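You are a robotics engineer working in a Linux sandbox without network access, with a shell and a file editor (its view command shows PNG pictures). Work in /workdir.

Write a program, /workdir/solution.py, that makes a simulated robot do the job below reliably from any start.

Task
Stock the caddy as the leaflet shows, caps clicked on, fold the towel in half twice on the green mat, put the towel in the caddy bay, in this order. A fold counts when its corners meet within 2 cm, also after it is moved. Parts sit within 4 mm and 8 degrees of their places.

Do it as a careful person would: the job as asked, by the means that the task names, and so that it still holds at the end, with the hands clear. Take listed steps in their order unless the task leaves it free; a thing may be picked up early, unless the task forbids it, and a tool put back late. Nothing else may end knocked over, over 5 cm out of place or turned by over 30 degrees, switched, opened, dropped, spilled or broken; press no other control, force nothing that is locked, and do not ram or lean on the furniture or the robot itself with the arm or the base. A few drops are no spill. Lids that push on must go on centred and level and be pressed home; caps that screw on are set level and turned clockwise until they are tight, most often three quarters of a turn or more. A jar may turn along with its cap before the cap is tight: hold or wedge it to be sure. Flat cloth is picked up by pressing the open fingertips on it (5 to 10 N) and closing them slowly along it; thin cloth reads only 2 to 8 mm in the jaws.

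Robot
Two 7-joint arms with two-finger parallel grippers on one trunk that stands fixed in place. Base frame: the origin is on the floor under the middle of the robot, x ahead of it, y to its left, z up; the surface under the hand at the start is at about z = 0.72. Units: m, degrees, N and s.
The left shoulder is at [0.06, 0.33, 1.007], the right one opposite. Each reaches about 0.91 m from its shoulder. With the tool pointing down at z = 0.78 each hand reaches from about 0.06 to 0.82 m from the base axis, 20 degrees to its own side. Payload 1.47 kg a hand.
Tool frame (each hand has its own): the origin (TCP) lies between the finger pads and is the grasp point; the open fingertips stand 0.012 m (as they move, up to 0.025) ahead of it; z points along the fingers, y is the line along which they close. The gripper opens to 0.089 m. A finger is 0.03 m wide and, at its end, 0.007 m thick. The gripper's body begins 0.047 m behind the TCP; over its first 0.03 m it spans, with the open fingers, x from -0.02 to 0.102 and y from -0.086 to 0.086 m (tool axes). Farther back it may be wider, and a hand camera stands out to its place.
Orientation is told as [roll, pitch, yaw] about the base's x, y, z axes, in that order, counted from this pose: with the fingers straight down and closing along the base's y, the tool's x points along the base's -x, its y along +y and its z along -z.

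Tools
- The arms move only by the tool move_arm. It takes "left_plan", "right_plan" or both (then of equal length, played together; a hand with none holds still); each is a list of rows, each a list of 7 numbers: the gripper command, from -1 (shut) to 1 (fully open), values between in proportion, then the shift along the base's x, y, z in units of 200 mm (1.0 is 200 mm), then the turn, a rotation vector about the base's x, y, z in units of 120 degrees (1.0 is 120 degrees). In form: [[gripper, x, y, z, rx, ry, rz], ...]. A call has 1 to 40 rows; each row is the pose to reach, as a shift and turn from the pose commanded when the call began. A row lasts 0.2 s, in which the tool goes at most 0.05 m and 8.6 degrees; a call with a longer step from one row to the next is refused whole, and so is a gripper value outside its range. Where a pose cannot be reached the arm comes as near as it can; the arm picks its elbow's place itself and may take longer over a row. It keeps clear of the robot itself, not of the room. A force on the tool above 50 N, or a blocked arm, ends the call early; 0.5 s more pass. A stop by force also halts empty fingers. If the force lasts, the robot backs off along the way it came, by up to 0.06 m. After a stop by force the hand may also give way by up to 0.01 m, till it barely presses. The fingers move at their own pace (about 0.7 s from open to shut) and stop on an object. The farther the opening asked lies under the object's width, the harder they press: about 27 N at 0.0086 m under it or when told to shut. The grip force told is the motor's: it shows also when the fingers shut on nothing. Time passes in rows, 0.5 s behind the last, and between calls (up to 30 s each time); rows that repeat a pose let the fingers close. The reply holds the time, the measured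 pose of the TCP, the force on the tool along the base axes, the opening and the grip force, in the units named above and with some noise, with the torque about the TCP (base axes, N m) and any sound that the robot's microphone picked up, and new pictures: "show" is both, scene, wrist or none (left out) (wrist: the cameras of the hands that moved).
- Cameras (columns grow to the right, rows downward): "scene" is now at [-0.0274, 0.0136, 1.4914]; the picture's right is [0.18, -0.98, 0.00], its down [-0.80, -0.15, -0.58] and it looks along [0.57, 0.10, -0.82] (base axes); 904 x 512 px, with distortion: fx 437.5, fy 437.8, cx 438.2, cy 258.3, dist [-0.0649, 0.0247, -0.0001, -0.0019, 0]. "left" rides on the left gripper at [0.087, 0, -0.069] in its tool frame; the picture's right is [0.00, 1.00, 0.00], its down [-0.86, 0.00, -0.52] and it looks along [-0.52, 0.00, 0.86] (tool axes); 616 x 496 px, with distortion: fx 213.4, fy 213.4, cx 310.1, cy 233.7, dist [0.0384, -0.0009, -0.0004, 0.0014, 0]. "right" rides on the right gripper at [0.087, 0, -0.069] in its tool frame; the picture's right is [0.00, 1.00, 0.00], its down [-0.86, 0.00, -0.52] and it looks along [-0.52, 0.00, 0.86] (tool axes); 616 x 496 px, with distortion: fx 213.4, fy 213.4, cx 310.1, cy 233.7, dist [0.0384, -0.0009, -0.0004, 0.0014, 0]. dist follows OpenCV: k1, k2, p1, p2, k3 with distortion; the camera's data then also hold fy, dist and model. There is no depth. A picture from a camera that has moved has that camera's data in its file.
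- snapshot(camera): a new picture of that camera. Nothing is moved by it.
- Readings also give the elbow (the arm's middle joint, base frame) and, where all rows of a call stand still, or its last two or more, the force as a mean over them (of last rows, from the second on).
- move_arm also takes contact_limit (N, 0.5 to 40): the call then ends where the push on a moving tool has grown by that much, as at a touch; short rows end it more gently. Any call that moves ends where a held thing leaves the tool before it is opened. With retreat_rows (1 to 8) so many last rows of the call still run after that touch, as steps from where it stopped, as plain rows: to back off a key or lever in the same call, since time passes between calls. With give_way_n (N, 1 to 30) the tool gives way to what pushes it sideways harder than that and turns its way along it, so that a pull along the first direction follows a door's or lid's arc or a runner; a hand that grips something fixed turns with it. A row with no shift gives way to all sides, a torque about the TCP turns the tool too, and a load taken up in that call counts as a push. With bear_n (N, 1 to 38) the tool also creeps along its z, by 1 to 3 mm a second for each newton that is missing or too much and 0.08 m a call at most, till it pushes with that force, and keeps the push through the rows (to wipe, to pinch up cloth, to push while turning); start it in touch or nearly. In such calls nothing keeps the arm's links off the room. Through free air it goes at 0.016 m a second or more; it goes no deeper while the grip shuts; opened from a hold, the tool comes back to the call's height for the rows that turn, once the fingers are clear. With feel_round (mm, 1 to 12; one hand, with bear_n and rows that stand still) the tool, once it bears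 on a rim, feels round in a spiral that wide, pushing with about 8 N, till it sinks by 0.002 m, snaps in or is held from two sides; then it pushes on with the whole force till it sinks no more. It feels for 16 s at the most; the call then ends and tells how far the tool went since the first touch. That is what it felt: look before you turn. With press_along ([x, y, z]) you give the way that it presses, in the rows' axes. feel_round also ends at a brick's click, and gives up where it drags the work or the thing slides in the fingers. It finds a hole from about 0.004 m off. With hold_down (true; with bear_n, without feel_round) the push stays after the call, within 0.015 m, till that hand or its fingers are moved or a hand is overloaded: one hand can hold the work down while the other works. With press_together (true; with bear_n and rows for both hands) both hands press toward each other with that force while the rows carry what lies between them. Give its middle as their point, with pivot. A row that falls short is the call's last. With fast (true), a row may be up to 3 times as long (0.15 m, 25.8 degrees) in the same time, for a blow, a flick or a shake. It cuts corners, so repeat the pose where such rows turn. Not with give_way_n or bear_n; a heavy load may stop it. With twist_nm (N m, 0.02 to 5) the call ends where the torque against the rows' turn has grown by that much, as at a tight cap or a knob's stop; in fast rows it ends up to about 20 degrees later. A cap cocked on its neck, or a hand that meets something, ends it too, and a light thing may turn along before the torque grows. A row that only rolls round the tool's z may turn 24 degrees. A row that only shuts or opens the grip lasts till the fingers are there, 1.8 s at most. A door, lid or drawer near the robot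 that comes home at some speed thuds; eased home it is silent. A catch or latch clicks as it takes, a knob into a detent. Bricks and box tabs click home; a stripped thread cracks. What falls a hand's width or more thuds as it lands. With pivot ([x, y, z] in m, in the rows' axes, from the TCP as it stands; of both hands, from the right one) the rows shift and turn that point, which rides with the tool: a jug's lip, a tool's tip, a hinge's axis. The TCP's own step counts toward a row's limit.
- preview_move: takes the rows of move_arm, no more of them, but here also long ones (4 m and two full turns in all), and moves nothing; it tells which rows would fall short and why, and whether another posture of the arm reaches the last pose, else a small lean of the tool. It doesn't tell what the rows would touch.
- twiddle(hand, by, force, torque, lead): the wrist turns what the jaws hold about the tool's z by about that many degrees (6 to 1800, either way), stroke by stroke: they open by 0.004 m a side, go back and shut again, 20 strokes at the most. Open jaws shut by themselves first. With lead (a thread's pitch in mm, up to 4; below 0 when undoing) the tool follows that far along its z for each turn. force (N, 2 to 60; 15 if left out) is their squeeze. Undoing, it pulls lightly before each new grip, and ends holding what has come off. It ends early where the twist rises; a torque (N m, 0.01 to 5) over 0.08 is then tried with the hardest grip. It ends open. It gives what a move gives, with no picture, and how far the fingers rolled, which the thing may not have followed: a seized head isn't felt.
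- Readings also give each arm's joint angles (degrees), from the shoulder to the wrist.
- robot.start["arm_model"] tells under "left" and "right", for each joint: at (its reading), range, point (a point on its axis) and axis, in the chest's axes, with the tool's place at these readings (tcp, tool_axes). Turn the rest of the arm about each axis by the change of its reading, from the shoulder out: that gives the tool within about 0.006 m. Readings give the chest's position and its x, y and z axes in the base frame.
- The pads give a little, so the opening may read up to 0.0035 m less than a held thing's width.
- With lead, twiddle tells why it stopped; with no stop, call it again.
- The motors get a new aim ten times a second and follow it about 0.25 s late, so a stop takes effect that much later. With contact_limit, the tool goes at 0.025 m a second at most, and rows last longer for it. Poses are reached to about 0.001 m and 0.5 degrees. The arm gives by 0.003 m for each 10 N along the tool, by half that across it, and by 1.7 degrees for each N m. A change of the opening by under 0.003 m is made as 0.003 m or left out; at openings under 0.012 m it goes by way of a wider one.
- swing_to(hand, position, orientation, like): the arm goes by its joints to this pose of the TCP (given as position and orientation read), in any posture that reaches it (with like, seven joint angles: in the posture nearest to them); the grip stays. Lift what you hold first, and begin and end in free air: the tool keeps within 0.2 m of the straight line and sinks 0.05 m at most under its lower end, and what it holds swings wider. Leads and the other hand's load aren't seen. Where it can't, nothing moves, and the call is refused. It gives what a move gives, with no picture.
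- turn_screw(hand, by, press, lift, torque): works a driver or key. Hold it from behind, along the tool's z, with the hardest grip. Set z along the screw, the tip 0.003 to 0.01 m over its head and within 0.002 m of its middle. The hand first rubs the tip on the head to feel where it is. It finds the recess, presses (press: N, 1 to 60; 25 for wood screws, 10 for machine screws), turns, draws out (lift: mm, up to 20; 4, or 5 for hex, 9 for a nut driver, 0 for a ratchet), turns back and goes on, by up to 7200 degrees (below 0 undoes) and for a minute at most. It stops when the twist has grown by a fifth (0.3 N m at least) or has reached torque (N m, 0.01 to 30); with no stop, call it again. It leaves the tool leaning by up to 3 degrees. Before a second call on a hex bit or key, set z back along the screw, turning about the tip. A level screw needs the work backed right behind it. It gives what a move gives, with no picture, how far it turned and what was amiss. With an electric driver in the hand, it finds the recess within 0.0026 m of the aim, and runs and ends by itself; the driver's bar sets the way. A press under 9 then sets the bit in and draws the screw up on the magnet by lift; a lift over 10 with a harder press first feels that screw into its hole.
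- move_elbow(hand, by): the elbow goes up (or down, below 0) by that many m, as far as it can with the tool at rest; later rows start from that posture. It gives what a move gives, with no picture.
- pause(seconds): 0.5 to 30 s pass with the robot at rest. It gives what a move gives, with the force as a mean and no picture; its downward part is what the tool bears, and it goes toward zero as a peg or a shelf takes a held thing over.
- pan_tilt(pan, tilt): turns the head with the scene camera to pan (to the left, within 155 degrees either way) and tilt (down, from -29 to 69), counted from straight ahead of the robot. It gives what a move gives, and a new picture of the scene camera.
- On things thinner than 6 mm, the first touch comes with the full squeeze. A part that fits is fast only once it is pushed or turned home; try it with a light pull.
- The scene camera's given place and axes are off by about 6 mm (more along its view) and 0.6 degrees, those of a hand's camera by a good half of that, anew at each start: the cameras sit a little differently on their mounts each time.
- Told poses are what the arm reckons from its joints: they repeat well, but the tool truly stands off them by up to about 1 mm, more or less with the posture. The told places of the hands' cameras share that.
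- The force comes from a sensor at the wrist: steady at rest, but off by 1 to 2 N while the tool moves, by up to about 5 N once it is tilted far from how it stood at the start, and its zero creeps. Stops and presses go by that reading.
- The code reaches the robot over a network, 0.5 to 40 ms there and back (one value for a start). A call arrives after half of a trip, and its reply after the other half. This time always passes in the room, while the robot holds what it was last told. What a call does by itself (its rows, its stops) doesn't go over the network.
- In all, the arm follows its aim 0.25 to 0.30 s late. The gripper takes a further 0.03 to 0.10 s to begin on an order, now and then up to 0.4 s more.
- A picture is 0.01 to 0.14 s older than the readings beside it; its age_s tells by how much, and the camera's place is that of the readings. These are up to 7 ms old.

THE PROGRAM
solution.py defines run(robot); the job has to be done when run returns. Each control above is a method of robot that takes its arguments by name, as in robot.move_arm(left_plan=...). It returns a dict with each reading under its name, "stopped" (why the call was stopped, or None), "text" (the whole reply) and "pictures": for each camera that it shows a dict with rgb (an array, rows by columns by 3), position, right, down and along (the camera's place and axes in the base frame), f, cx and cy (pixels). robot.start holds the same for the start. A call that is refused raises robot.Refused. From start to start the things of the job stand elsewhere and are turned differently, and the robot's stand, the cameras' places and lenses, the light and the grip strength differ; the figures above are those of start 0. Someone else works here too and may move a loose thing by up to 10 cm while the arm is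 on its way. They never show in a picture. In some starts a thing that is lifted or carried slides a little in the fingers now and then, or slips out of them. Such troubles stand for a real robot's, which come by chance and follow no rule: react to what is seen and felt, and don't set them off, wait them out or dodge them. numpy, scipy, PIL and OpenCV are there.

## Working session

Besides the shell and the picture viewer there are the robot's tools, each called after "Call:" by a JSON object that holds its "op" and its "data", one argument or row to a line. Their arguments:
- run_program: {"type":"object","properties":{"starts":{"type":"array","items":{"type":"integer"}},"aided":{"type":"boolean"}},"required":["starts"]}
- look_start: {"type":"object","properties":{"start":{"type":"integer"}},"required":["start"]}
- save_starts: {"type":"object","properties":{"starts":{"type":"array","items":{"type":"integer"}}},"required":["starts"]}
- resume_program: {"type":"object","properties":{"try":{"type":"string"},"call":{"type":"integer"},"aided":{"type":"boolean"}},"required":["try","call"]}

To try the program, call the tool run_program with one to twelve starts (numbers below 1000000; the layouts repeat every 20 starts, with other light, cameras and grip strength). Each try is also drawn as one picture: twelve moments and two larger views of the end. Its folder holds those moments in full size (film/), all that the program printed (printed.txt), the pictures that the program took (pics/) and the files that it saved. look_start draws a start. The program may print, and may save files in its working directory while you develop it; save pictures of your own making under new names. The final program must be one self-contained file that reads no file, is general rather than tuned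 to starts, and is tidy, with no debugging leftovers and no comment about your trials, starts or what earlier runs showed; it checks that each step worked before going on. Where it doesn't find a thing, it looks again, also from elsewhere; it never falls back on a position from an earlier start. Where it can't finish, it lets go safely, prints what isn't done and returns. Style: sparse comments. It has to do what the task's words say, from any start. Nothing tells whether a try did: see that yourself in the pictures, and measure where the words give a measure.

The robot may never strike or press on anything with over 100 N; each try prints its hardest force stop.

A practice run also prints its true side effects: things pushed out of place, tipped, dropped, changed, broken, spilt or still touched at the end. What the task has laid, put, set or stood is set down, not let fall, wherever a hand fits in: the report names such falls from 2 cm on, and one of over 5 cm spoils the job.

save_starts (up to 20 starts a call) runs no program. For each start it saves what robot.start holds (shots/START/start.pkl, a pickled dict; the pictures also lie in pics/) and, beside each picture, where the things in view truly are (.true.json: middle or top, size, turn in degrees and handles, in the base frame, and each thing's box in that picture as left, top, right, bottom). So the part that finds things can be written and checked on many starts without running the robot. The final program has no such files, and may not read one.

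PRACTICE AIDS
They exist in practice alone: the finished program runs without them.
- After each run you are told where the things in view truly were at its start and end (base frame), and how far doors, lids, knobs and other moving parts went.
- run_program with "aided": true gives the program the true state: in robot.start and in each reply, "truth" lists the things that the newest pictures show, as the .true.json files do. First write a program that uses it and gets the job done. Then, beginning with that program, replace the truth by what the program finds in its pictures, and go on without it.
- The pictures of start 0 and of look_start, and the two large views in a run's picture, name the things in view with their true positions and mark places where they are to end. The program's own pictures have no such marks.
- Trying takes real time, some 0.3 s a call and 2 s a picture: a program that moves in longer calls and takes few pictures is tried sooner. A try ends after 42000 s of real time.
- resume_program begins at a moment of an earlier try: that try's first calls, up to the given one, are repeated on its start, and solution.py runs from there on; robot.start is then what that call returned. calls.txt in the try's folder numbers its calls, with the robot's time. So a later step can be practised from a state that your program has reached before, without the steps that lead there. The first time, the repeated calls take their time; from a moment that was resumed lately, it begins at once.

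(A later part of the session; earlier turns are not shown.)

```bash
cd /workdir; cat src/60_towel.py
```

```text
# ---------------------------------------------------------------- the towel

LONG, SHORT = 0.36, 0.3
HOLDS = 0.0012
HIGH = 0.98
PITCH = 25
HEM = 0.045
CAMERA = 0.087
# Compass directions that suit the arms' reach: of the towel drawn out, its diagonal, its length when spread, the first crease.
TRAIL, DIAGONAL, SPREAD, CREASE = 42, 105, -15, 120
# How two hands stand on a line from the right to the left one: each nose's turn from that line, and the pitch.
FACING = ((-180, PITCH), (0, PITCH))
HANGING = ((-180, 0), (0, 0))
AHEAD = ((-135, PITCH), (-45, PITCH))
IN_LINE = ((0, 0), (0, 45))
UPRIGHT = ((-135, 0), (-45, 0))
REACHING = ((-100, 10), (-60, 35))
IN_BAY = ((0, -34), (0, 11))
DOWN = [0, 0, -1]


def over(point, height, nose, pitch, roll=0):
    """The stance that has the fingers' lowest corners at a height over the mat."""
    return at(point, MAT + height + FINGER * abs(toward(pitch)[1])), nose, pitch, roll


def resting(point, height, nose, pitch):
    """The stance that has the lowest edge of the shut fingers over a point."""
    return over(point + np.sign(pitch) * FINGER * toward(pitch)[0] * toward(nose), height, nose, pitch)


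def pair(middle, height, line, span, form, roll=0):
    return {hand: over(middle + side * toward(line) * span / 2, height, line + turn, pitch, roll)
            for (hand, side), (turn, pitch) in zip(SIDES.items(), form)}


class Towel:
    def __init__(self, arms, hands, caddy, bodies):
        self.arms, self.hands, self.caddy, self.bodies = arms, hands, caddy, bodies
        self.mat, self.holding, self.folds, self.lowest = None, set(), 0, None

    def go(self, ways, **options):
        arms, hands = self.arms, self.hands
        for _ in range(2):
            ran = hands.go(ways, **options)
            if any(arms.opening(hand) < HOLDS for hand in self.holding):
                raise Missed('the towel slipped out')
            if 'contact_limit' in options or all(np.linalg.norm(hands.tip(h) - way[-1][0]) < 0.015 for h, way in ways.items()):
                return
            if not ran:
                break
            ways = {hand: way[-1:] for hand, way in ways.items()}
        raise Missed('a hand did not get there')

    def both(self, stances, **options):
        self.go({hand: [stance[hand] for stance in stances] for hand in HANDS}, **options)

    def enter(self, stances):
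        for hand, (tip, nose, pitch, _) in stances.items():
            if hand in self.hands.parked and not self.hands.enter(hand, at(tip, HIGH), nose, pitch):
                raise Missed('a hand did not get there')

    def has_room(self, hand, stance, gap):
        pos, rot = self.hands.pose(hand, *stance)
        joints = self.arms.chain[hand].posture(pos, rot)
        points = pos + 0.01 * UP + np.vstack(hand_points(gap)) @ tool_axes(rot).T
        return joints is not None and abs(joints[6]) < 150 and room_for(points, self.bodies, self.caddy) > 0.01

    def held(self):
        """The middle, direction and length of the line between the fingertips."""
        left, right = (self.hands.tip(hand)[:2] for hand in HANDS)
        return (left + right) / 2, heading(left - right), np.linalg.norm(left - right)

    def withdraw(self, which=HANDS):
        hands = self.hands
        busy = [hand for hand in which if hand not in hands.parked]
        if busy:
            hands.go({hand: [(at(hands.tip(hand), max(HIGH, hands.tip(hand)[2])),)] for hand in busy})
        for hand in busy[::-1] * 2:
            hands.park(hand)

    def survey(self):
        """Find the mat, and learn from its edges how the cameras are mounted."""
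        arms, hands = self.arms, self.hands
        for turn in (0, 20, -20):
            if turn:
                arms.robot.pan_tilt(pan=10 + turn, tilt=55)
            views = {'scene': [arms.look('scene')]}
            rough = spot_mat(views['scene'][0])
            if rough:
                break
        else:
            raise Failed('the mat was not found')
        for hand, side in SIDES.items():
            stances = [(at(rough.world(uv), z), side * nose, 0) for uv, z, nose in (
                ((-0.13, 0.1 * side - 0.04), HIGH, -50), ((-0.1, -0.06), 0.92, 30), ((-0.06, 0.05 * side - 0.02), HIGH, 100))]
            if hands.enter(hand, *stances[0]):
                views[hand] = [arms.look(hand)]
                for stance in stances[1:]:
                    hands.go({hand: [stance]})
                    views[hand].append(arms.look(hand))
            self.withdraw()
        self.mat, fixes = fit_mat(views, rough)
        arms.fix.update(fixes)
        log('mat', self.mat.xy.round(4), round(self.mat.yaw, 2), (self.mat.half * 2).round(4), {k: v.round(4).tolist() for k, v in fixes.items()})

    def outline(self):
        return towel_in(self.arms.look('scene'), self.mat.world([0, -0.2]), (0.3, 0.44), 0.002)

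    def unmoved(self, outline):
        """Make sure that no mat shows where the towel was."""
        view = self.arms.look('scene')
        shift = 0.008 * np.array([toward(angle) for angle in range(0, 360, 90)])
        bare = (view.sample(green_map(view), lifted(outline.points[::7, None] + shift, MAT)) > 0.5).all(1)
        if bare.mean() > 0.01:
            raise Missed('the towel was moved')

    def sight(self, corners, window=0.03, contrast=0.5):
        """Look straight down on corners, {hand: (point, outward direction, nose)}; returns the outline's and the top layer's."""
        stances = {hand: over(point - CAMERA * toward(nose), 0.05, nose, 0) for hand, (point, _, nose) in corners.items()}
        self.enter(stances)
        self.go({hand: [stance] for hand, stance in stances.items()}, gap=0.03)
        seen = []
        for hand, (point, outward, _) in corners.items():
            view = self.arms.look(hand)
            corner = towel_in(view, point, 0.07, 0.001).corner(outward, window)
            if np.linalg.norm(corner - point) > 0.04:
                raise Missed('the towel is not where it was')
            seen.append((corner, top_corner(view, corner, outward, contrast)))
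            rec('sight', hand=hand, guess=point, seen=seen[-1], outward=outward)
        return np.swapaxes(seen, 0, 1)

    def press(self, stances, force, shifts=None, gaps=(0, 0)):
        """Press the fingertips on the cloth; they may then be shifted along it, or opened from one gap to another."""
        hands = self.hands
        self.enter(stances)
        self.go({hand: [(tip + 0.04 * UP, *bearing)] for hand, (tip, *bearing) in stances.items()}, gap=gaps[0])
        self.go({hand: [(tip + 0.006 * UP,)] for hand, (tip, *_) in stances.items()}, step=0.02)
        shares = np.r_[np.zeros(8), np.linspace(0, 1, 9), 1] if shifts or gaps[1] else np.zeros(10)
        self.arms.play({hand: [(self.arms.aim[hand][0] + at(shifts[hand], 0) * share if shifts else self.arms.aim[hand][0],
                                self.arms.aim[hand][1], np.interp(share, (0, 1), gaps)) for share in shares] for hand in stances},
                       bear_n=force, press_along=DOWN)
        log('   press', self.arms.reply['time_s'], {h: (round(1000 * (hands.tip(h)[2] - stances[h][0][2]), 1), self.arms.force(h).tolist()) for h in stances})
        hands.go({hand: [(hands.tip(hand) + (0.035 + 0.001 * force) * UP,)] for hand in stances}, step=0.02)

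    def pinch(self, stances, gap, anchor=np.zeros(2)):
        """Pinch up the cloth under the stances; with an anchor direction, the finger on that side stands still."""
        arms = self.arms
        press = {'bear_n': 6, 'press_along': DOWN}
        self.go({hand: [stance] for hand, stance in stances.items()}, gap=gap, step=0.02)
        arms.play({hand: [(*arms.aim[hand], gap)] * 5 for hand in stances}, **press)
        arms.play({hand: [(arms.aim[hand][0] + at(anchor * (gap - rest) / 2, 0), arms.aim[hand][1], rest)
                          for rest in np.linspace(gap, 0.015, 10)[1:]] for hand in stances}, **press)
        arms.play({hand: [(arms.aim[hand][0] + 0.005 * UP, arms.aim[hand][1], rest) for rest in (0.015, 0.015, 0)]
                   for hand in stances})
        self.hands.go({hand: [(self.hands.tip(hand) + 0.02 * UP,)] for hand in stances}, step=0.015)
        self.holding |= {hand for hand in stances if arms.opening(hand) >= HOLDS}
        log('   pinch', arms.reply['time_s'], {h: arms.opening(h) for h in stances})
        return self.holding >= set(stances)

    def let_go(self, which, gap=0.04):
        """Open, and draw the fingers back along the pinched ridge."""
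        hands = self.hands
        self.holding -= set(which)
        self.arms.play({hand: [(*self.arms.aim[hand], gap)] for hand in which})
        hands.go({hand: [(hands.tip(hand) + at(-back * toward(hands.bearing[hand][0]), up),)
                         for back, up in ((0.015, 0.012), (0.03, 0.07))] for hand in which}, step=0.02)

    def put_down(self):
        """Lay on the mat whatever the hands still hold."""
        hands = self.hands
        self.holding = {hand for hand in self.holding if self.arms.opening(hand) >= HOLDS}
        self.withdraw([hand for hand in HANDS if hand not in self.holding])
        if self.holding:
            tips = {hand: hands.tip(hand) for hand in self.holding}
            middle = np.mean(list(tips.values()), 0)
            shift = self.mat.world(np.clip(self.mat.local(middle[:2]), -0.13, 0.13)) - middle[:2]
            if np.linalg.norm(shift) > 0.03:
                hands.go({hand: [(at(tip, 1.05),), (at(tip[:2] + shift, 1.05),)] for hand, tip in tips.items()})
            for z, options in ((min(middle[2], MAT + 0.08), {}), (MAT + 0.025, {'contact_limit': 6})):
                hands.go({hand: [(at(hands.tip(hand), z),)] for hand in tips}, **options)
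            self.let_go(list(tips))

    # Spreading

    def stance_at(self, hand, tip, height, inset=0.02, skew=0):
        point, inward = tip
        outward = heading(point - self.arms.chain[hand].shoulder[:2])
        nose = outward + np.clip(wrap(inward + skew - outward), -135, 135)
        return over(point + inset * toward(inward + skew / 3) + FINGER * toward(nose), height, nose, PITCH)

    def scoop(self, hand, tip, skew=0):
        """Pinch a tip of the towel, (point, direction of the cloth), after a close look."""
        point, *bearing = self.stance_at(hand, tip, 0)
        self.enter({hand: (point + [0, 0.1 * SIDES[hand], 0], *bearing)})
        self.go({hand: [self.stance_at(hand, tip, 0.12, 0, skew)]}, gap=0.06)
        for inset in (0.02, 0.025, 0.03):
            self.go({hand: [self.stance_at(hand, tip, 0.05, 0, skew)]}, gap=0.06)
            seen = towel_in(self.arms.look(hand), tip[0], 0.045, 0.001).tip(tip[1] + skew)
            log('  scoop', hand, seen[0].round(3), round(seen[1]), 'from', tip[0].round(3), round(tip[1]), nearest(seen[0]))
            if np.linalg.norm(seen[0] - tip[0]) > 0.04:
                raise Missed('the towel is not where it was')
            self.go({hand: [self.stance_at(hand, seen, 0.04, inset, skew)]})
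            if self.pinch({hand: self.stance_at(hand, seen, 0.004, inset, skew)}, 0.06):
                return
        raise Missed('the fingers caught no cloth')

    def loose_tip(self, outline):
        """The sharpest tip of the towel that the left hand has room to take."""
        tips = (outline.tip(inward) for inward in range(-120, 121, 15))
        tips = sorted(tips, key=lambda tip: abs(outline.angle(tip[0]) - 80) + 0.2 * abs(wrap(tip[1])))
        return next((tip for tip in tips if self.has_room('left', self.stance_at('left', tip, 0.005), 0.06)), tips[0])

    def pluck(self, outline, inward):
        """Pinch up the top layer with the left hand, a little inside the tip against a compass direction."""
        point, inward = outline.tip(inward)
        patches = (outline.near(point + inset * toward(inward), 0.025) for inset in (0.07, 0.1, 0.04))
        stances = (over(patch.mean(0), 0.008, inward + turn, pitch) for patch in patches if len(patch)
                   for pitch in (PITCH, 0) for turn in (0, 30, -30, 60, -60, 90, -90, 180))
        for tip, *bearing in itertools.islice((stance for stance in stances if self.has_room('left', stance, 0.06)), 3):
            self.enter({'left': (tip, *bearing)})
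            self.go({'left': [(at(self.hands.tip('left'), HIGH),), (at(tip, HIGH), *bearing), (tip + 0.04 * UP,)]}, gap=0.06)
            rec('pluck', tip=tip, bearing=bearing)
            if self.pinch({'left': (tip, *bearing)}, 0.06):
                return
        raise Missed('the fingers caught no cloth')

    def trail(self):
        """Let the towel hang from the left hand, and draw it out on the mat; returns the tip that hung lowest."""
        hands = self.hands
        start, way = self.mat.world([-0.225, -0.2]), toward(TRAIL)
        tip, nose = hands.tip('left'), hands.bearing['left'][0]
        round_caddy = [over((start[0], tip[1]), 0.42, nose, 0)] * bool(tip[1] < start[1] - 0.03)
        self.go({'left': [(at(tip, HIGH), nose, 0), *round_caddy, over(start, 0.47, -120, 0)]})
        self.go({'left': [over(start + s * way, height, -120, 0) for s, height in ((0.04, 0.42), (0.4, 0.17), (0.53, 0.025))]}, step=0.03)
        return towel_in(self.arms.look('scene'), start + 0.2 * way, 0.25, 0.002).tip(TRAIL)

    def stretch(self, middle, height, line, most, form, limit):
        """Draw the hands apart until the cloth between them is taut; returns the span that leaves it just slack."""
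        self.both([pair(middle, height, line, most, form)], step=0.005, contact_limit=limit)
        log('   span', round(self.held()[2], 3), [self.arms.opening(h) for h in HANDS])
        return self.held()[2] - 0.002 * limit

    def opposite_corners(self):
        """Take two opposite corners: the tip that hangs lowest is a corner, and from that one the opposite corner."""
        for turn in range(4):
            tip = self.trail()
            log('  tail', round(np.linalg.norm(tip[0] - self.hands.tip('left')[:2]), 3), round(tip[1]), nearest(tip[0]))
            if turn and np.linalg.norm(tip[0] - self.hands.tip('left')[:2]) > 0.38:
                return self.scoop('right', tip, np.clip(TRAIL - 7 - tip[1], 0, 25))
            self.let_go(['left'])
            self.go({'left': [(at(self.hands.tip('left'), MAT + 0.16),)]})
            self.scoop('left', tip)
        raise Missed('no corner of the towel came free')

    def short_edge(self):
        """Lay the towel down folded along its diagonal, and move one hand to the free corner that lies on top."""
        end, way = self.mat.world([0.04, 0.04]), toward(DIAGONAL - 90)
        middle, line, span = self.held()
        span = min(span, 0.38)
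        self.both([pair(middle, 0.17, line, span, HANGING), pair(end - 0.26 * way, 0.28, DIAGONAL, span, HANGING)])
        span = self.stretch(end - 0.26 * way, 0.28, DIAGONAL, 0.46, HANGING, 3)
        self.both([pair(end - s * way, height, DIAGONAL, span, HANGING) for s, height in
                   ((0.28, 0.24), (0.24, 0.2), (0.14, 0.15), (0.06, 0.09), (0, 0.018))], step=0.03)
< truncated lines 267-283 >
...0.31 * way, 0.38, SPREAD + 90, span, AHEAD)], step=0.03)
        span = self.stretch(end + 0.31 * way, 0.38, SPREAD + 90, 0.35, AHEAD, 1.5)
        self.both([pair(end + s * way, height, SPREAD + 90, span, AHEAD) for s, height in
                   ((0.34, 0.34), (0.32, 0.295), (0.24, 0.235), (0.14, 0.155), (0.04, 0.06), (0, 0.01))], step=0.03)
        self.let_go(HANDS, 0.03)
        for inset, gaps in ((0.035, (0.03, 0.07)), (0.008, (0.02, 0.06))):
            self.press(pair(end + inset * 0.707 * way, 0, SPREAD + 90, span - inset * 1.414, UPRIGHT), 5, gaps=gaps)

    # Folding

    def fold_once(self, quad):
        """Pinch the middles of the long edges, so that the halves hang together, and lay them down."""
        seen, _ = self.sight({hand: (corner, quad.axis + 45 * side, quad.axis + 20 * side)
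                              for (hand, side), corner in zip(SIDES.items(), quad.front)}, 0.06)
        line = heading(seen[0] - seen[1])
        ends = [corner + (LONG / 2 - 0.0025) * toward(line + 90) for corner in seen]
        self.both([pair(np.mean(ends, 0), 0.05, line, SHORT - 0.02, FACING)], gap=0.05)
        for end, (hand, side) in zip(ends, SIDES.items()):
            out, along = ((towel_in(self.arms.look(hand), end, 0.04, 0.001).points - end) @ turn2(line) * side).T
            end += side * toward(line) * min(out[np.abs(along - finger) < 0.004].max(initial=-0.04) for finger in (-0.028, 0.028))
        rec('fold1', left=ends[0], right=ends[1], quad=quad.corners)
        middle, span = np.mean(ends, 0), np.linalg.norm(ends[0] - ends[1]) - 0.02 - 2 * FINGER
        self.unmoved(quad.outline)
        self.both([pair(middle, 0.04, line, span, FACING)])
        if not self.pinch(pair(middle, 0.004, line, span, FACING), 0.05):
            raise Missed('the fingers caught no cloth')
        way = toward(CREASE + 90)
        start = self.mat.world([-0.06, -0.005]) - 0.11 * way
        self.both([pair(middle, 0.115, line, span, FACING), pair(start - 0.015 * way, 0.2, CREASE, span, FACING)], step=0.03)
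        span = self.stretch(start - 0.015 * way, 0.2, CREASE, SHORT, FACING, 1.5)
        self.both([pair(start + s * way, height, CREASE, span, FACING) for s, height in
                   ((0, 0.154), (0.03, 0.129), (0.165, 0.019), (0.175, 0.007))], step=0.02)
        self.let_go(HANDS, 0.022)

    def hem(self, edge, outline):
        """Gather the edge between two points with both hands, all layers together, leaving the rest as it lies."""
        line = heading(edge[0] - edge[1])
        way = toward(line + 90)
        left, right = (end - side * toward(line) * (0.012 + FINGER * toward(pitch)[0])
                       for end, side, (_, pitch) in zip(edge, SIDES.values(), IN_LINE))
        middle, span = (left + right) / 2 + (HEM - 0.03) * way, np.linalg.norm(left - right)
        self.go({'left': [pair(middle, 0.05, line, span, IN_LINE)['left']]}, gap=0.06)
        self.enter(pair(middle, 0, line, span + 0.1, IN_LINE))
        self.both([pair(middle, 0.04, line, span, IN_LINE, 5)], gap=0.06)
        self.unmoved(outline)
        if not self.pinch(pair(middle, 0.004, line, span, IN_LINE, 5), 0.06, way):
            raise Missed('the fingers caught no cloth')

    def comb(self, middle, height, line, span, form, way):
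        """Open, and stroke the gathered edge flat."""
        self.holding = set()
        self.arms.play({hand: [(*self.arms.aim[hand], 0.04)] for hand in HANDS})
        self.both([pair(middle + s * way, height + up, line, span, form) for s, up in ((0, 0.004), (0.08, 0))], step=0.01)
        self.both([pair(middle + 0.08 * way, height + 0.04, line, span, form)])

    def even_up(self, quad):
        """Slide the strip's top layer until the lower one just shows beside it at both corners; False if it won't."""
        axis, outward = toward(quad.axis), toward(quad.axis - 90)
        unseen = np.full(2, -0.003)
        for _ in range(5):
            corners, tops = self.sight({hand: (corner, quad.axis - 90 + 45 * side, quad.axis - 90)
                                        for (hand, side), corner in zip(SIDES.items(), quad.corners[[3, 2]])}, 0.045, 0.38)
            shows = (corners - tops) @ outward > 0.001
            shorts, aside = np.where(shows, (corners - tops) @ outward, unseen), (corners - tops).sum(0) @ axis
            rec('even', shorts=shorts, aside=aside, axis=quad.axis)
            if shorts.min() > 0 and shorts.max() < 0.009 and -0.009 < aside < 0.004:
                return True
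            self.slide_top(tops, tops + np.outer(shorts - 0.004, outward) + (aside + 0.003) * axis)
            unseen = np.where(shows | (unseen > 0), 0.002, -0.011)
        return False

    def slide_top(self, corners, goals):
        """Slide the strip's top layer so that its two corners go to their goals, pulling rather than pushing it."""
        line = heading(corners[0] - corners[1])
        turn, outward = turn2(heading(goals[0] - goals[1]) - line), toward(line - 90)
        spots = [corner - 0.03 * side * toward(line) - (0.035 if (goal - corner) @ outward > -0.005 else 0.11) * outward
                 for corner, goal, side in zip(corners, goals, SIDES.values())]
        self.press({hand: resting(spot, 0, line + nose, pitch) for hand, spot, (nose, pitch) in zip(HANDS, spots, REACHING)}, 5,
                   {hand: goals.mean(0) + turn @ (spot - corners.mean(0)) - spot for hand, spot in zip(HANDS, spots)})

    def fold_twice(self, quad):
        """Lay one end of the strip over onto the other."""
        self.withdraw(['right'])
        goal, start = (self.sight({'left': (quad.corners[k], quad.axis + turn, quad.axis - 90)})[0, 0] for k, turn in ((3, -45), (2, -135)))
        turned = heading(quad.corners[3] - quad.corners[0])
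        self.hem([start, start + quad.corners[1] - quad.corners[2]], quad.outline)
        middle, line, span = self.held()
        way = toward(turned + 90)
        end = goal + (middle - start) @ toward(line) * toward(turned) - (HEM + 0.003) * way
        radius = np.linalg.norm(end - middle) / 2
        mark(self, 'hem', line=line, turned=turned, goal=goal, start=start)
        self.both([pair(middle + (end - middle) * (1 - toward(angle)[0]) / 2, 0.015 + 0.85 * radius * toward(angle)[1],
                        line + (turned - line) * angle / 180, span, IN_LINE) for angle in range(30, 180, 20)], step=0.02)
        self.comb(end, 0.015, turned, span, IN_LINE, way)
        self.press(pair(end + (HEM - 0.012) * way, 0.005, turned, span + 0.015, IN_LINE), 18)
        self.step_aside(-way)
        self.lowest = goal

    def step_aside(self, way):
        """Take the right hand out from under the left arm."""
        self.go({'right': [(self.hands.tip('right') + at(0.17 * way, 0.02),)]})
        self.withdraw(['right'])

    def square_up(self, quad):
        """Slide the top layer's corner over the lowest one; returns the outline's corner, or None if they don't meet."""
        axis = toward(quad.axis)
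        for turn in range(3):
            (corner,), (top,) = self.sight({'left': (quad.corners[3], quad.axis - 45, quad.axis - 45)})
            lowest = self.lowest if np.linalg.norm(self.lowest - corner) < 0.04 else corner
            shift = lowest - 0.004 * axis - top
            rec('square', corner=corner, top=top, lowest=lowest, axis=quad.axis)
            if np.linalg.norm(shift) < 0.007 or turn == 2:
                return corner if max(spatial.distance.pdist([corner, top, lowest])) < 0.02 else None
            spot = top - (0.035 if shift @ axis > -0.005 else 0.08) * axis - 0.045 * toward(quad.axis - 90)
            self.press({'left': over(spot, 0.003, quad.axis - 90, 0)}, 5, {'left': 1.1 * shift})

    def gather(self, edge):
        """Gather all layers of the packet's left edge between the fingers of both hands; the inner fingers stand still."""
        arms, hands = self.arms, self.hands
        line, length = heading(edge[0] - edge[1]), np.linalg.norm(edge[0] - edge[1])
        way, wide, narrow = toward(line - 90), 0.07, 0.013
        insets = np.clip(length - 0.11, 0.045, 0.055), 0.045
        feet = {hand: end - side * inset * toward(line) + 0.054 * way for (hand, side), end, inset in zip(SIDES.items(), edge, insets)}

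        def stance(hand, gap, height, aside=0.0):
            # The outer finger is held lower than the inner one by the packet's thickness.
            roll = -math.degrees(math.atan2(0.0053, gap + 0.007))
            return over(feet[hand] + (aside - gap / 2) * way, height, line, IN_LINE[HANDS.index(hand)][1], roll)

        self.go({'left': [(at(hands.tip('left'), MAT + 0.06),), stance('left', wide, 0.05)]}, gap=wide)
        self.enter({'right': stance('right', wide, 0, 0.17)})
        self.go({'right': [stance('right', wide, 0.06, 0.17), stance('right', wide, 0.05)]}, gap=wide)
        self.go({hand: [stance(hand, wide, 0.002)] for hand in HANDS}, step=0.02)
        press = {'bear_n': 8, 'press_along': DOWN}
        arms.play({hand: [(*arms.aim[hand], wide)] * 7 for hand in HANDS}, **press)
        gaps, rows = np.linspace(wide, narrow, 12), {}
        for hand in HANDS:
            (pos, rot), poses = arms.aim[hand], [hands.pose(hand, *stance(hand, gap, 0)) for gap in (*gaps, narrow)]
            rows[hand] = [(pos + pose[0] - poses[0][0], pose[1] * poses[0][1].inv() * rot, gap) for pose, gap in zip(poses[1:], gaps)]
        arms.play(rows, **press)
        arms.play({hand: [(arms.aim[hand][0] + 0.005 * UP, arms.aim[hand][1], gap) for gap in (narrow, narrow, 0)] for hand in HANDS})
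        mark(self, 'gathered', 'both', line=line, length=length)
        # A wide reading means that a layer lies crosswise and keeps the pads off the others.
        if not all(HOLDS < arms.opening(hand) < most for hand, most in zip(HANDS, (0.0086, 0.012))):
            arms.play({hand: [(pos + 0.005 * UP, rot, gap) for pos, rot, gap in rows[hand][::-1]] for hand in HANDS})
            self.go({hand: [stance(hand, wide, 0.05)] for hand in HANDS})
            self.press({hand: over(feet[hand] - 0.03 * way, 0.004, line, pitch) for hand, (_, pitch) in zip(HANDS, IN_LINE)}, 10)
            self.step_aside(way)
            raise Missed('the fingers did not get all layers')
        hands.go({hand: [(hands.tip(hand) + 0.02 * UP,)] for hand in HANDS}, step=0.015)
        self.holding = set(HANDS)

    def hang(self):
        """How far below the fingers the towel seems to hang."""
        view, (middle, line, _) = self.arms.look('scene'), self.held()
        along, drop = np.meshgrid(np.arange(-0.12, 0.12, 0.002), np.arange(0.02, 0.24, 0.002))
        sheet = lifted(middle + along[..., None] * toward(line), self.hands.tip('left')[2] - drop)
        return (drop * largest_patch(view.sample(yellow_map(view), sheet) > 0.5)).max()

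    def carry(self, quad, corner):
        """Take the folded towel by the edge that its corners end, and lay it in the bay; False if a layer falls away."""
        self.gather(np.array([corner, corner + quad.corners[0] - quad.corners[3]]))
        middle, line, span = self.held()
        across = (self.caddy.yaw + 90) % 180
        way, into = toward(across + 90), toward(line - 90)
        bay = self.caddy.world(BAY) + ((middle - corner) @ toward(line) + 0.086) * toward(across)
        self.both([pair(middle + s * into, height, line, span, IN_LINE) for s, height in ((0.03, 0.075), (0.06, 0.125), (0.07, 0.19))]
                  + [pair(bay - 0.06 * way + s * toward(across), height, across, span, IN_BAY) for s, height in ((0.12, 0.19), (0, 0.16))], step=0.03)
        drop = self.hang()
        mark(self, 'hang', None, drop=drop)
        if drop > 0.145:
            self.let_go(['right'])
            self.withdraw(['right'])
            return False
        self.both([pair(bay + s * way, height, across, span, IN_BAY) for s, height in
                   ((-0.075, 0.105), (-0.06, 0.088), (-0.02, 0.055), (0.015, 0.022), (0.022, 0.008))], step=0.015)
        self.holding = set()
        self.arms.play({hand: [(*self.arms.aim[hand], 0.045)] for hand in HANDS})
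        self.both([pair(bay + s * way, height, across, span, IN_BAY) for s, height in ((0.026, 0.03), (0.03, 0.08))], step=0.015)
        mark(self, 'released', 'left')
        self.press(pair(bay + 0.04 * way, 0.012, across, span, IN_BAY), 8)
        self.both([pair(bay, 0.26, across, span + 0.04, IN_BAY)])
        return True

    def lies_in_bay(self, outline):
        """Whether the towel lies within the bay as a rectangle, with the top layer's corner at the outline's."""
        quad = outline.quad((self.caddy.yaw + 90) % 180 + 90, 0.005)
        if not quad.fits((0.1, 0.18), (0.15, 0.205)) or (np.abs(self.caddy.local(quad.corners) - BAY) > BAY_HALF + 0.012).any():
            return False
        (corner,), (top,) = self.sight({'left': (quad.corners[3], quad.axis - 45, quad.axis - 90)})
        rec('bay', corner=corner, top=top, axis=quad.axis)
        return np.linalg.norm(corner - top) < 0.02

    def advance(self):
        """Do what the towel needs next; True once it lies folded in the bay."""
        outline = self.outline()
        strip, flat = outline.quad(CREASE, 0.004 * self.folds), outline.quad(SPREAD, 0)
        log('STEP', self.arms.reply['time_s'], 'folds', self.folds)
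        folded(self.folds)
        rec('step', folds=self.folds, strip=strip.corners, flat=flat.corners)
        if self.folds == 2 and self.lies_in_bay(outline):
            return True
        if self.folds == 2 and self.mat.holds(strip.corners) and strip.fits((0.12, 0.19), (0.15, 0.22), 0.06, 0.04):
            corner = self.square_up(strip)
            if corner is not None and self.carry(strip, corner):
                return False
        elif self.folds == 1 and strip.fits((0.25, 0.33), (0.14, 0.215), 0.05, 0.04) and self.even_up(strip):
            self.fold_twice(strip)
            self.folds = 2
            return False
        elif flat.fits((0.305, 0.38), (0.25, 0.315), 0.05, 0.04) and flat.sides[3] > 0.27:
            self.fold_once(flat)
            self.folds = 1
            return False
        if not self.holding:
            self.withdraw(['right'])
            if self.folds:
                self.pluck(outline, CREASE - 225 if self.mat.holds(strip.corners) else -45)
            else:
                self.scoop('left', self.loose_tip(outline))
        self.folds = 0
        self.opposite_corners()
        self.short_edge()
        self.lay_out()
        return False

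    def stow(self):
        self.survey()
        for _ in range(40):
            try:
                if self.advance():
                    return self.withdraw()
            except (Missed, self.arms.robot.Refused) as reason:
                print(f'Looking again: {reason}.')
                log('MISSED', self.arms.reply['time_s'], reason)
                self.put_down()
            self.withdraw()
        raise Failed('the towel could not be folded and laid in the bay')
```

```bash
cd /workdir; cat src/40_mat.py; cat dev/ev.py dev/e50.py dev/common.py dev/dbg.py
```

```text
# ---------------------------------------------------------------- the mat and the towel in pictures

class Mat:
    def __init__(self, x, y, yaw, depth, width):
        self.xy, self.yaw, self.half = np.array([x, y], float), float(yaw), np.array([depth, width]) / 2

    def world(self, uv):
        return self.xy + np.asarray(uv, float) @ turn2(self.yaw).T

    def local(self, xy):
        return (np.asarray(xy, float) - self.xy) @ turn2(self.yaw)

    def holds(self, points):
        return (np.abs(self.local(np.mean(points, 0))) < self.half - 0.03).all()


def channels(view):
    return cv2.split(cv2.GaussianBlur(view.rgb.astype(np.float32), (0, 0), 0.7) + 1)


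def green_map(view):
    r, g, b = channels(view)
    return ramp(g / r, 1.15, 1.3) * ramp(g / b, 0.9, 1.0) * ramp(g, 15, 25)


def yellow_map(view):
    r, g, b = channels(view)
    return ramp(b / np.minimum(r, g), 0.62, 0.42) * ramp(g / r, 1.3, 1.15) * ramp(g / r, 0.55, 0.62) * ramp(g, 20, 30)


def largest_patch(mask):
    labels, count = ndimage.label(mask)
    return labels == 1 + np.bincount(labels.ravel(), minlength=2)[1:].argmax() if count else mask


def spot_mat(view):
    """The mat's rough place in a picture of the table, or None."""
    grid = level_grid((0.6, 0.2), (0.4, 0.6), 0.004, MAT)
    green = largest_patch(ndimage.binary_opening(view.sample(green_map(view), grid) > 0.5, iterations=3))
    if green.sum() * 0.004 ** 2 < 0.05:
        return None
    centre, size, angle = cv2.minAreaRect(grid[green][:, :2].astype(np.float32))
    quarter = round(angle / 90)
    return Mat(*centre, angle - 90 * quarter, *(size[::-1] if quarter % 2 else size))


def mat_rims(view, mat, reach):
    """Pixels on the mat's edges, each with its edge's outward normal in the mat's axes."""
    grey, green = log_grey(view), green_map(view)
    offsets = np.linspace(-reach, reach, 25)
    pixels, normals = [], []
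    for normal in np.array([(1, 0), (0, 1), (-1, 0), (0, -1)]):
        line = (normal + np.linspace(-0.95, 0.95, 40)[:, None] * normal[::-1]) * mat.half
        inner, outer = (view.sample(grey, lifted(mat.world(line[:, None] + (offsets + d)[:, None] * normal), MAT), 9)
                        for d in (-0.001, 0.001))
        offset, strength = peak_offsets(np.exp(outer) - np.exp(inner), offsets)
        rim = line + offset[:, None] * normal
        keep = (strength > 12) & (outer.max(1) < 8) & (view.sample(green, lifted(mat.world(rim - 0.006 * normal), MAT)) > 0.5)
        rim = view.project(lifted(mat.world(rim), MAT))
        keep &= in_sight(view, rim)
        pixels.append(rim[keep])
        normals.append(np.tile(normal, (keep.sum(), 1)))
    return np.vstack(pixels), np.vstack(normals)


def fit_mat(views, mat):
    """Refine the mat and the mounting errors of the cameras in views {camera: [view, ...]} together."""
    prior = np.concatenate([[*mat.xy, mat.yaw, *(2 * mat.half)], *(seen[0].fix for seen in views.values())])
    spread = np.array([0.03, 0.03, 5, 0.03, 0.03] + [0.005, 0.005, 0.005, 0.009, 0.009, 0.009] * len(views))

    def unpack(values):
        return Mat(*values[:5]), [view.with_fix(fix) for fix, seen in zip(values[5:].reshape(-1, 6), views.values())
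                                  for view in seen]

    def misfit(values, rims):
        mat, fixed = unpack(values)
        errors = [(mat.local(view.on_level(pixels, MAT)[:, :2]) * normals).sum(1) - np.abs(normals) @ mat.half
                  for view, (pixels, normals) in zip(fixed, rims) if len(pixels)]
        return np.concatenate([*errors, (values - prior) / spread * 0.001])

    state = prior
    for reach in (0.03, 0.012, 0.005, 0.003):
        mat, fixed = unpack(state)
        rims = [mat_rims(view, mat, reach) for view in fixed]
        state = optimize.least_squares(misfit, state, args=(rims,), loss='cauchy', f_scale=reach / 4, x_scale=spread,
                                       max_nfev=15).x
    return Mat(*state[:5]), dict(zip(views, state[5:].reshape(-1, 6)))


def towel_in(view, centre, half, cell, z=MAT + 0.002):
    grid = level_grid(centre, half, cell, z)
    mask = (view.sample(yellow_map(view), grid) > 0.5) & in_sight(view, view.project(grid))
    return Outline(grid[largest_patch(ndimage.binary_opening(mask))][:, :2], cell, view.pos - z * UP)


class Outline:
    """The points of a level that the towel covers, as seen from eye (with its height over that level)."""

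    def __init__(self, points, cell, eye):
        if len(points) * cell ** 2 < 2e-4:
            raise Missed('the towel is not where it was')
        self.points, self.cell, self.eye = points, cell, eye
        self.area = len(points) * cell ** 2

    def near(self, point, radius):
        return self.points[np.linalg.norm(self.points - point, axis=1) < radius]

    def angle(self, tip):
        """The angle that the cloth fills round a point."""
        return 360 * len(self.near(tip, 0.04)) * self.cell ** 2 / (math.pi * 0.04 ** 2)

    def tip(self, inward):
        """The outermost point against a compass direction, and the direction in which the cloth lies from it."""
        points = self.points
        for _ in range(2):
            depth = points @ toward(inward)
            tip = points[depth < depth.min() + 0.004].mean(0)
            tip += toward(inward) * (depth.min() - tip @ toward(inward))
            points = self.near(tip, 0.045)
            inward += np.clip(wrap(heading(points.mean(0) - tip) - inward), -20, 20) if len(points) else 0
        return tip, inward

    def corner(self, outward, window):
        """The corner of the box round the last stretch of cloth toward a compass direction."""
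        axes = turn2(outward - 45)
        coords = self.points @ axes
        return axes @ coords[(coords > coords[coords.sum(1).argmax()] - window).all(1)].max(0)

    def quad(self, axis, thick):
        """The figure of four straight edges that fits a towel so thick, lying roughly along a compass direction."""
        axis += (cv2.minAreaRect(self.points.astype(np.float32))[2] - axis + 45) % 90 - 45
        lines = []
        for normal in (axis + turn for turn in (0, 90, 180, 270)):
            out, along = (self.points @ turn2(normal)).T
            bins = np.linspace(*(along.min() + np.ptp(along) * np.array([0.12, 0.88])), 13)
            rim = [out[(along >= a) & (along < b)].max(initial=out.min()) for a, b in zip(bins, bins[1:])]
            slope, offset = stats.siegelslopes(rim, (bins[1:] + bins[:-1]) / 2)
            offset -= thick * max(0, offset + slope * bins[6] - self.eye[:2] @ toward(normal)) / self.eye[2]
            lines.append((*(toward(normal) - np.clip(slope, -0.5, 0.5) * toward(normal + 90)),
                          offset + (slope - np.clip(slope, -0.5, 0.5)) * bins[6]))
        return Quad(np.array([np.linalg.solve(both[:, :2], both[:, 2]) for both in np.stack([lines, np.roll(lines, -1, 0)], 1)]), self)


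class Quad:
    """Corners in the order front left, back left, back right, front right; the front is along the axis."""

    def __init__(self, corners, outline):
        self.corners, self.outline = corners, outline
        self.sides = np.linalg.norm(corners - np.roll(corners, -1, 0), axis=1)
        self.front, self.back = corners[[0, 3]], corners[[1, 2]]
        self.axis = heading(self.front.mean(0) - self.back.mean(0))

    def fits(self, lengths, widths, most_skew=0.035, most_gap=0.025):
        """Whether it is a rectangle with its sides in these ranges, filled to its corners."""
        skew = np.ptp(np.linalg.norm(self.corners[:2] - self.corners[2:], axis=1))
        gaps = [np.linalg.norm(self.outline.points - corner, axis=1).min() for corner in self.corners]
        filled = self.outline.area / max(cv2.contourArea(self.corners.astype(np.float32)), 1e-6)
        log('   quad', self.corners.round(3).tolist(), 'sides', self.sides.round(3), 'skew %.3f' % skew, 'gaps', np.round(gaps, 3), 'filled %.3f' % filled)
        return (all(low < side < high for side, (low, high) in zip(self.sides, (lengths, widths) * 2))
                and skew < most_skew and max(gaps) < most_gap and abs(filled - 1.02) < 0.08)


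def seam(view, centre, direction):
    """How plainly an edge that lies on more cloth runs in about a compass direction near a point."""
    grey, yellow, best = np.log(view.rgb[..., :2].astype(np.float32).mean(2) + 6), yellow_map(view), 0.0
    for angle in direction + np.arange(-18, 19, 2):
        grid = lifted(centre + level_grid((0, 0), 0.11, 0.0015, 0)[..., :2] @ turn2(angle).T, MAT + 0.003)
        inside = ndimage.minimum_filter(view.sample(yellow, grid) > 0.5, (41, 11), mode='constant')
        shade = ndimage.uniform_filter1d(view.sample(grey, grid), 41, axis=0)
        best = max(best, (np.minimum(np.roll(shade, 2, 1), np.roll(shade, -2, 1)) - shade)[inside].max(initial=0))
    return best


def top_corner(view, corner, outward, least):
    """The top layer's corner, given the outline's; its edges throw thin shadows, of at least some contrast, on the layers below."""
    grey, yellow = np.log(view.rgb[..., :2].astype(np.float32).mean(2) + 6), yellow_map(view)
    depths, runs, slopes = np.arange(-0.012, 0.046, 0.0005), np.linspace(-0.016, 0.016, 45), np.linspace(-0.3, 0.3, 31)
    across, top = (depths[:, None] + slopes[:, None, None] * runs)[..., None], corner.copy()
    for turn in (-45, 45):
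        grid = lifted(corner - across * toward(outward + turn) - (0.028 + runs[:, None]) * toward(outward - turn), MAT + 0.004)
        shade, inside = view.sample(grey, grid), ndimage.minimum_filter1d(view.sample(yellow, grid) > 0.5, 7, axis=1)
        steps = (np.tanh(10 * (np.roll(shade, -2, 1) - np.roll(shade, 1, 1))) * inside).mean(2)[:, :-2]
        seams = np.argwhere((steps == ndimage.maximum_filter(steps, (2 * len(slopes), 9))) & (steps > least))
        top -= max([0, *(depths[j] - 0.024 * slopes[i] for i, j in seams)]) * toward(outward + turn)
    return top

EVENTS = []
def rec(tag, **values):
    EVENTS.append(dict(tag=tag, t=TRUE.get('now'), c=own(), towel=TRUE.get('towel'), shot=len(SHOTS) - 1, **values))
    pickle.dump(EVENTS, open('events.pkl', 'wb'))
    c = own()
    if c is None: return
    mm = lambda v: (1000 * np.array(v)).round().astype(int).tolist()
    if tag == 'fold1':
        q = values['quad']; TRUE['top'], TRUE['low'] = ([int(np.linalg.norm(c[:, :2] - p, axis=1).argmin()) for p in q[k]] for k in ([0, 3], [1, 2]))
    if tag == 'even':
        log('   EVEN', TRUE['now'], 'seen', mm(values['shorts']), mm(values['aside']), 'true', mm((c[TRUE['low']] - c[TRUE['top']])[:, :2] @ turn2(values['axis'] - 90)), 'z', mm(c[TRUE['top'] + TRUE['low'], 2] - MAT))
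    if tag in ('square', 'bay'):
        p = c[[TRUE['low'][0], *TRUE['top'], TRUE['low'][1]]]; A = turn2(values['axis']); f = lambda q: mm((q - p[0, :2]) @ A)
        log('  ', tag.upper(), TRUE['now'], 'plies', f(p[1:, :2]), 'z', mm(p[:, 2] - MAT), 'max', mm(spatial.distance.pdist(p).max()), 'seen top', f(values['top']), 'corner', f(values['corner']), 'lowest', f(values['lowest']) if 'lowest' in values else '')
def mark(T, tag, cam='right', **values):
    a = T.arms
    for one in (HANDS if cam == 'both' else [cam] if cam else []): a.look(one)
    rec(tag, o=[a.opening(h) for h in HANDS], tips=[T.hands.tip(h) for h in HANDS], **values)
    c = own()
    if c is None: return
    p = c[[TRUE['low'][0], *TRUE['top'], TRUE['low'][1]]]
    log('  ', tag, a.reply['time_s'], np.sort(1000 * spatial.distance.pdist(c)).round().astype(int).tolist(), 'z', (1000 * (p[:, 2] - MAT)).round().astype(int).tolist(), [a.opening(h) for h in HANDS], {k: round(float(v), 3) for k, v in values.items() if k in ('drop', 'length')})

UNTIL = 760
_opp = Towel.opposite_corners
def _opposite(self):
    if self.arms.reply['time_s'] > UNTIL: raise Failed('time')
    return _opp(self)
Towel.opposite_corners = _opposite
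_adv2 = Towel.advance
def _advance2(self):
    if self.arms.reply['time_s'] > UNTIL + 480: raise Failed('time')
    return _adv2(self)
Towel.advance = _advance2

def run(robot):
    a = Arms(robot); H = Hands(a)
    H.park('left')
    S = Stocker(a, H)
    try:
        S.stock()
    except Failed as e:
        print('FAILED', e); log('FAILED', e)
    except Exception:
        log(traceback.format_exc()); print('CRASH in stock')
    log('STOCKED', a.reply['time_s'])
    a.move('right', at(a.aim['right'][0], 1.0), gap=FULL)
    H.park('right')
    try:
        Towel(a, H, S.caddy, list(S.bodies.values())).stow()
        log('DONE')
    except Failed as e:
        log('FAILED', e)
    except Exception:
        log(traceback.format_exc()); print('CRASH in towel')
    a.look('scene'); log('END', a.reply['time_s']); folded(2)

import traceback, os
_advance = Towel.advance
STATES = []
def _adv(self):
    STATES.append(dict(t=self.arms.reply['time_s'], mat=[*self.mat.xy, self.mat.yaw, *(2 * self.mat.half)], caddy=[*self.caddy.xy, self.caddy.yaw],
                       fix={k: v.tolist() for k, v in self.arms.fix.items()}, folds=self.folds))
    pickle.dump(STATES, open('states.pkl', 'wb'))
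    return _advance(self)
Towel.advance = _adv
def coin(n=2): return os.urandom(1)[0] % n
def towel_only(robot):
    a = Arms(robot); H = Hands(a)
    H.park('left')
    S = Stocker(a, H)
    S.survey()
    T = truth(robot.start); bodies = []
    for n, t in T.items():
        if n in NAMES: bodies.append(Body(NAMES[n], at(t['centre'], TABLE)))
    log('STOCKED', a.reply['time_s'])
    a.move('right', at(a.aim['right'][0], 1.0), gap=FULL)
    H.park('right')
    try:
        Towel(a, H, S.caddy, bodies).stow()
    except Failed as e:
        log('FAILED', e)
    except Exception:
        log(traceback.format_exc()); print('CRASH in towel')
    a.look('scene'); log('END', a.reply['time_s']); folded(2)

# ---- dev only
import pickle, time
def note(a, h, tag=''):
    r = a.reply
    keep = [l[:170] for l in r['text'].split('\n') if not l.startswith(('left_', 'right_', 'chest', 'head', 'time', 'left joints', 'right joints', 'stopped in row'))]
    log(tag, "t", r['time_s'], f"{r[h + '_position']} {r[h + '_orientation']} F{r[h + '_force']} o{r[h + '_opening']} g{r[h + '_grip_force']} q{[round(v) for v in r[h + '_joint angles']]}", 'STOP' if r['stopped'] else '', keep or '')
def truth(r):
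    return {t['name']: t for t in r.get('truth', [])}
def tw(r):
    t = truth(r).get('towel')
    if t:
        c = np.array(t['own_corners'])
        log("   towel", t['own_corners'], 'open', t['lies_open'], 'top', t['top_z'], 'sides', np.round(np.linalg.norm(c - np.roll(c, 1, 0), axis=1), 3))
        return c
def brief(a, h, tag):
    r = a.reply
    log(f"{tag} {h[0]} t{r['time_s']} z{r[h+'_position'][2]} F{r[h+'_force']} o{r[h+'_opening']} g{r[h+'_grip_force']}", [l[:110] for l in r['text'].split('\n') if not l.startswith(('left_', 'right_', 'chest', 'head', 'time', 'left joints', 'right joints', 'stops so'))] or '')
def park(a, h):
    a.swing(h, np.array([0.3, a.chain[h].side * 0.55, 1.05]), attitude(180))
def corners(a, cam='scene'):
    return tw(a.robot.snapshot(camera=cam))
MODEL = {'left': {'at': [31.41, -6.32, -2.9, 120.87, -0.37, 65.41, -151.31], 'range': [[-175.0, 175.0], [-116.0, 118.0], [-175.0, 175.0], [-3.0, 181.0], [-175.0, 175.0], [-95.0, 178.0], [-175.0, 175.0]], 'point': [[0.06, 0.33, 0.0], [0.06, 0.33, 0.0], [0.0325, 0.3468, 0.2912], [0.0783, 0.3219, 0.297], [0.3801, 0.1574, 0.2251], [0.3801, 0.1574, 0.2251], [0.4469, 0.1209, 0.1281]], 'axis': [[0.0, 0.0, -1.0], [0.5212, 0.8534, 0.0], [0.0939, -0.0573, -0.9939], [0.4777, 0.8785, -0.0056], [-0.7979, 0.4365, 0.4157], [0.48, 0.8773, 0.0002], [-0.0005, 0.0, 1.0]], 'slides': [False, False, False, False, False, False, False], 'tcp': [0.4469, 0.1209, -0.0217], 'tool_axes': [[-1.0, 0.0, -0.0005], [0.0, 1.0, 0.0], [0.0005, 0.0, -1.0]]}, 'right': {'at': [80.16, -31.32, -48.12, 124.14, -23.24, 78.9, -138.75], 'range': [[-175.0, 175.0], [-116.0, 118.0], [-175.0, 175.0], [-3.0, 181.0], [-175.0, 175.0], [-95.0, 178.0], [-175.0, 175.0]], 'point': [[0.06, -0.33, 0.0], [0.06, -0.33, 0.0], [0.034, -0.4801, 0.2503],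 [0.0776, -0.4573, 0.2685], [0.3607, -0.2496, 0.2726], [0.3607, -0.2496, 0.2726], [0.4179, -0.1995, 0.1756]], 'axis': [[0.0, 0.0, 1.0], [-0.9853, 0.171, 0.0], [-0.0889, -0.5122, 0.8543], [-0.5489, 0.7408, 0.3871], [0.7378, 0.6471, -0.1922], [-0.6594, 0.7518, -0.0002], [0.0003, 0.0, -1.0]], 'slides': [False, False, False, False, False, False, False], 'tcp': [0.4179, -0.1995, 0.0258], 'tool_axes': [[-1.0, -0.0001, -0.0003], [-0.0001, 1.0, 0.0], [0.0003, 0.0, -1.0]]}}
LOG = []
def log(*args):
    with open('log.txt', 'a') as f: print(*args, file=f)
def resumed(robot):
    robot.start.setdefault('arm_model', MODEL)
    a = Arms(robot)
    for h in HANDS:
        a.gap[h] = 0 if a.opening(h) < 0.012 else a.opening(h)
    return a
def hands_resumed(a):
    H = Hands(a)
    for h in HANDS:
        r = a.aim[h][1]; nose = wrap(split(r)[1] + 180)
        f = lambda v: (r.inv() * lean(v[2], v[0] + 90) * attitude(v[0] + 180, v[1])).as_rotvec()
        H.bearing[h] = tuple(optimize.least_squares(f, [nose, 0, 0]).x.round(1))
    return H

_play = Arms.play
def _logged(self, ways, **options):
    ok = _play(self, ways, **options)
    if not ok and 'as much as was asked' not in self.reply['text'] or 'thud' in self.reply['text']: log('   !!', self.reply['time_s'], [l[:200] for l in self.reply['text'].split('\n') if not l.startswith(('left_', 'right_', 'chest', 'head', 'time', 'left joints', 'right joints', 'stops so'))], [[round(v) for v in self.reply[h + '_joint angles']] for h in ways])
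    return ok
Arms.play = _logged
_swing = Arms.swing
def _swung(self, hand, pos, rot):
    ok = _swing(self, hand, pos, rot)
    if not ok: log('   !! swing failed', hand, np.round(pos, 3), rot.as_euler('xyz', degrees=True).round())
    return ok
Arms.swing = _swung

NAMES={'air duster can':'can','wipes pot':'pot','blue spray bottle':'blue bottle','green spray bottle':'green bottle','swab tube':'swab tube','keyboard brush':'brush','label remover bottle':'remover','blue spray cap':'blue cap','green spray cap':'green cap','red spray cap':'red cap','teal pot lid':'lid'}
TRUE = {}
SHOTS = []
def _look(self, camera):
    r = dict(self.robot.snapshot(camera=camera), time_s=self.reply.get('time_s', 0))
    for n, t in truth(r).items():
        n = NAMES.get(n, n); old = TRUE.get(n)
        if old and 'centre' in t and n != 'towel' and np.linalg.norm(np.subtract(t['centre'], old['centre'])) > 0.004 and n != TRUE.get('held'):
            log('  ## MOVED', n, old['centre'], '->', t['centre'], 'tilt', t.get('tilt'), 'yaw', old['yaw'], t['yaw'], 'between', old['t'], r['time_s'])
        TRUE[n] = dict(t, t=r['time_s'])
    TRUE['now'] = r['time_s']
    p = r['pictures'][camera]
    SHOTS.append(dict(camera=camera, t=r['time_s'], fix=self.fix[camera].copy(), truth=truth(r), gap=self.opening(camera) if camera in HANDS else None,
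                      pose={h: (self.pose(h)[0], self.pose(h)[1].as_matrix()) for h in HANDS}))
    pickle.dump(SHOTS, open('shots.pkl', 'wb'))
    return View(p, self.fix[camera], self.opening(camera) if camera in HANDS else None)
Arms.look = _look
def off(body):
    t = TRUE.get(body.name)
    if not t: return 'no truth'
    e = (body.point(body.shape.height / 2) - t['centre']) * 1000
    return f"[{e[0]:.1f} {e[1]:.1f} {e[2]:.1f} tilt {t['tilt']}{'' if t['t'] == TRUE['now'] else ' OLD'}]"

_pick = Stocker.pick
def _picked(self, body, *args):
    TRUE['held'] = None
    _pick(self, body, *args)
    TRUE['held'] = body.name
Stocker.pick = _picked

def spread_of(a, tag, cam='scene'):
    t = truth(a.robot.snapshot(camera=cam)).get('towel')
    if not t: return log(tag, 'no towel')
    c = np.array(t['own_corners']); d = c[:, None] - c[None]
    log(tag, 'mean', c.mean(0).round(3), 'rel', ((c - c.mean(0)) * 1000).round().astype(int).tolist(), 'max xy %.0f 3d %.0f' % (1000 * np.linalg.norm(d[..., :2], axis=2).max(), 1000 * np.linalg.norm(d, axis=2).max()), 'open', t['lies_open'], 'top', t['top_z'], 'o', a.opening('left'), a.opening('right'))
    return c
def start2(robot):
    a = resumed(robot); T = Towel(a); H = T.hands = hands_resumed(a)
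    T.mat = Mat(0.5603, 0.2494, 0, 0.46, 0.40)
    a.fix.update(scene=np.array([0.0047, -0.0034, 0.0051, -0.0057, -0.0015, -0.0062]), left=np.array([0.0003, -0.0017, -0.0097, -0.0023, 0.006, 0.0031]), right=np.array([-0.0016, -0.0012, 0.0016, 0.0023, -0.0071, 0.0023]))
    return a, T, H

def own():
    t = TRUE.get('towel')
    return np.array(t['own_corners']) if t else None
def nearest(p):
    c = own()
    if c is None: return ''
    d = np.linalg.norm(c[:, :2] - p, axis=1); return f'true corner {d.argmin()} at {1000 * d.min():.0f} z {c[d.argmin(), 2]}'
def folded(folds):
    c = own()
    if c is None: return
    d = 1000 * np.linalg.norm(c[:, None] - c[None], axis=2)
    log('   true', c.round(3).tolist(), 'open', TRUE['towel']['lies_open'], 'top', TRUE['towel']['top_z'], 'DIST', np.sort(d[np.triu_indices(4, 1)]).round().astype(int).tolist())
def stocked(caddy):
    s = Stocker.__new__(Stocker); s.caddy, s.bodies = caddy, {}
    for n in ORDER: s.bodies[n] = s.seat(n)
    return list(s.bodies.values())
```

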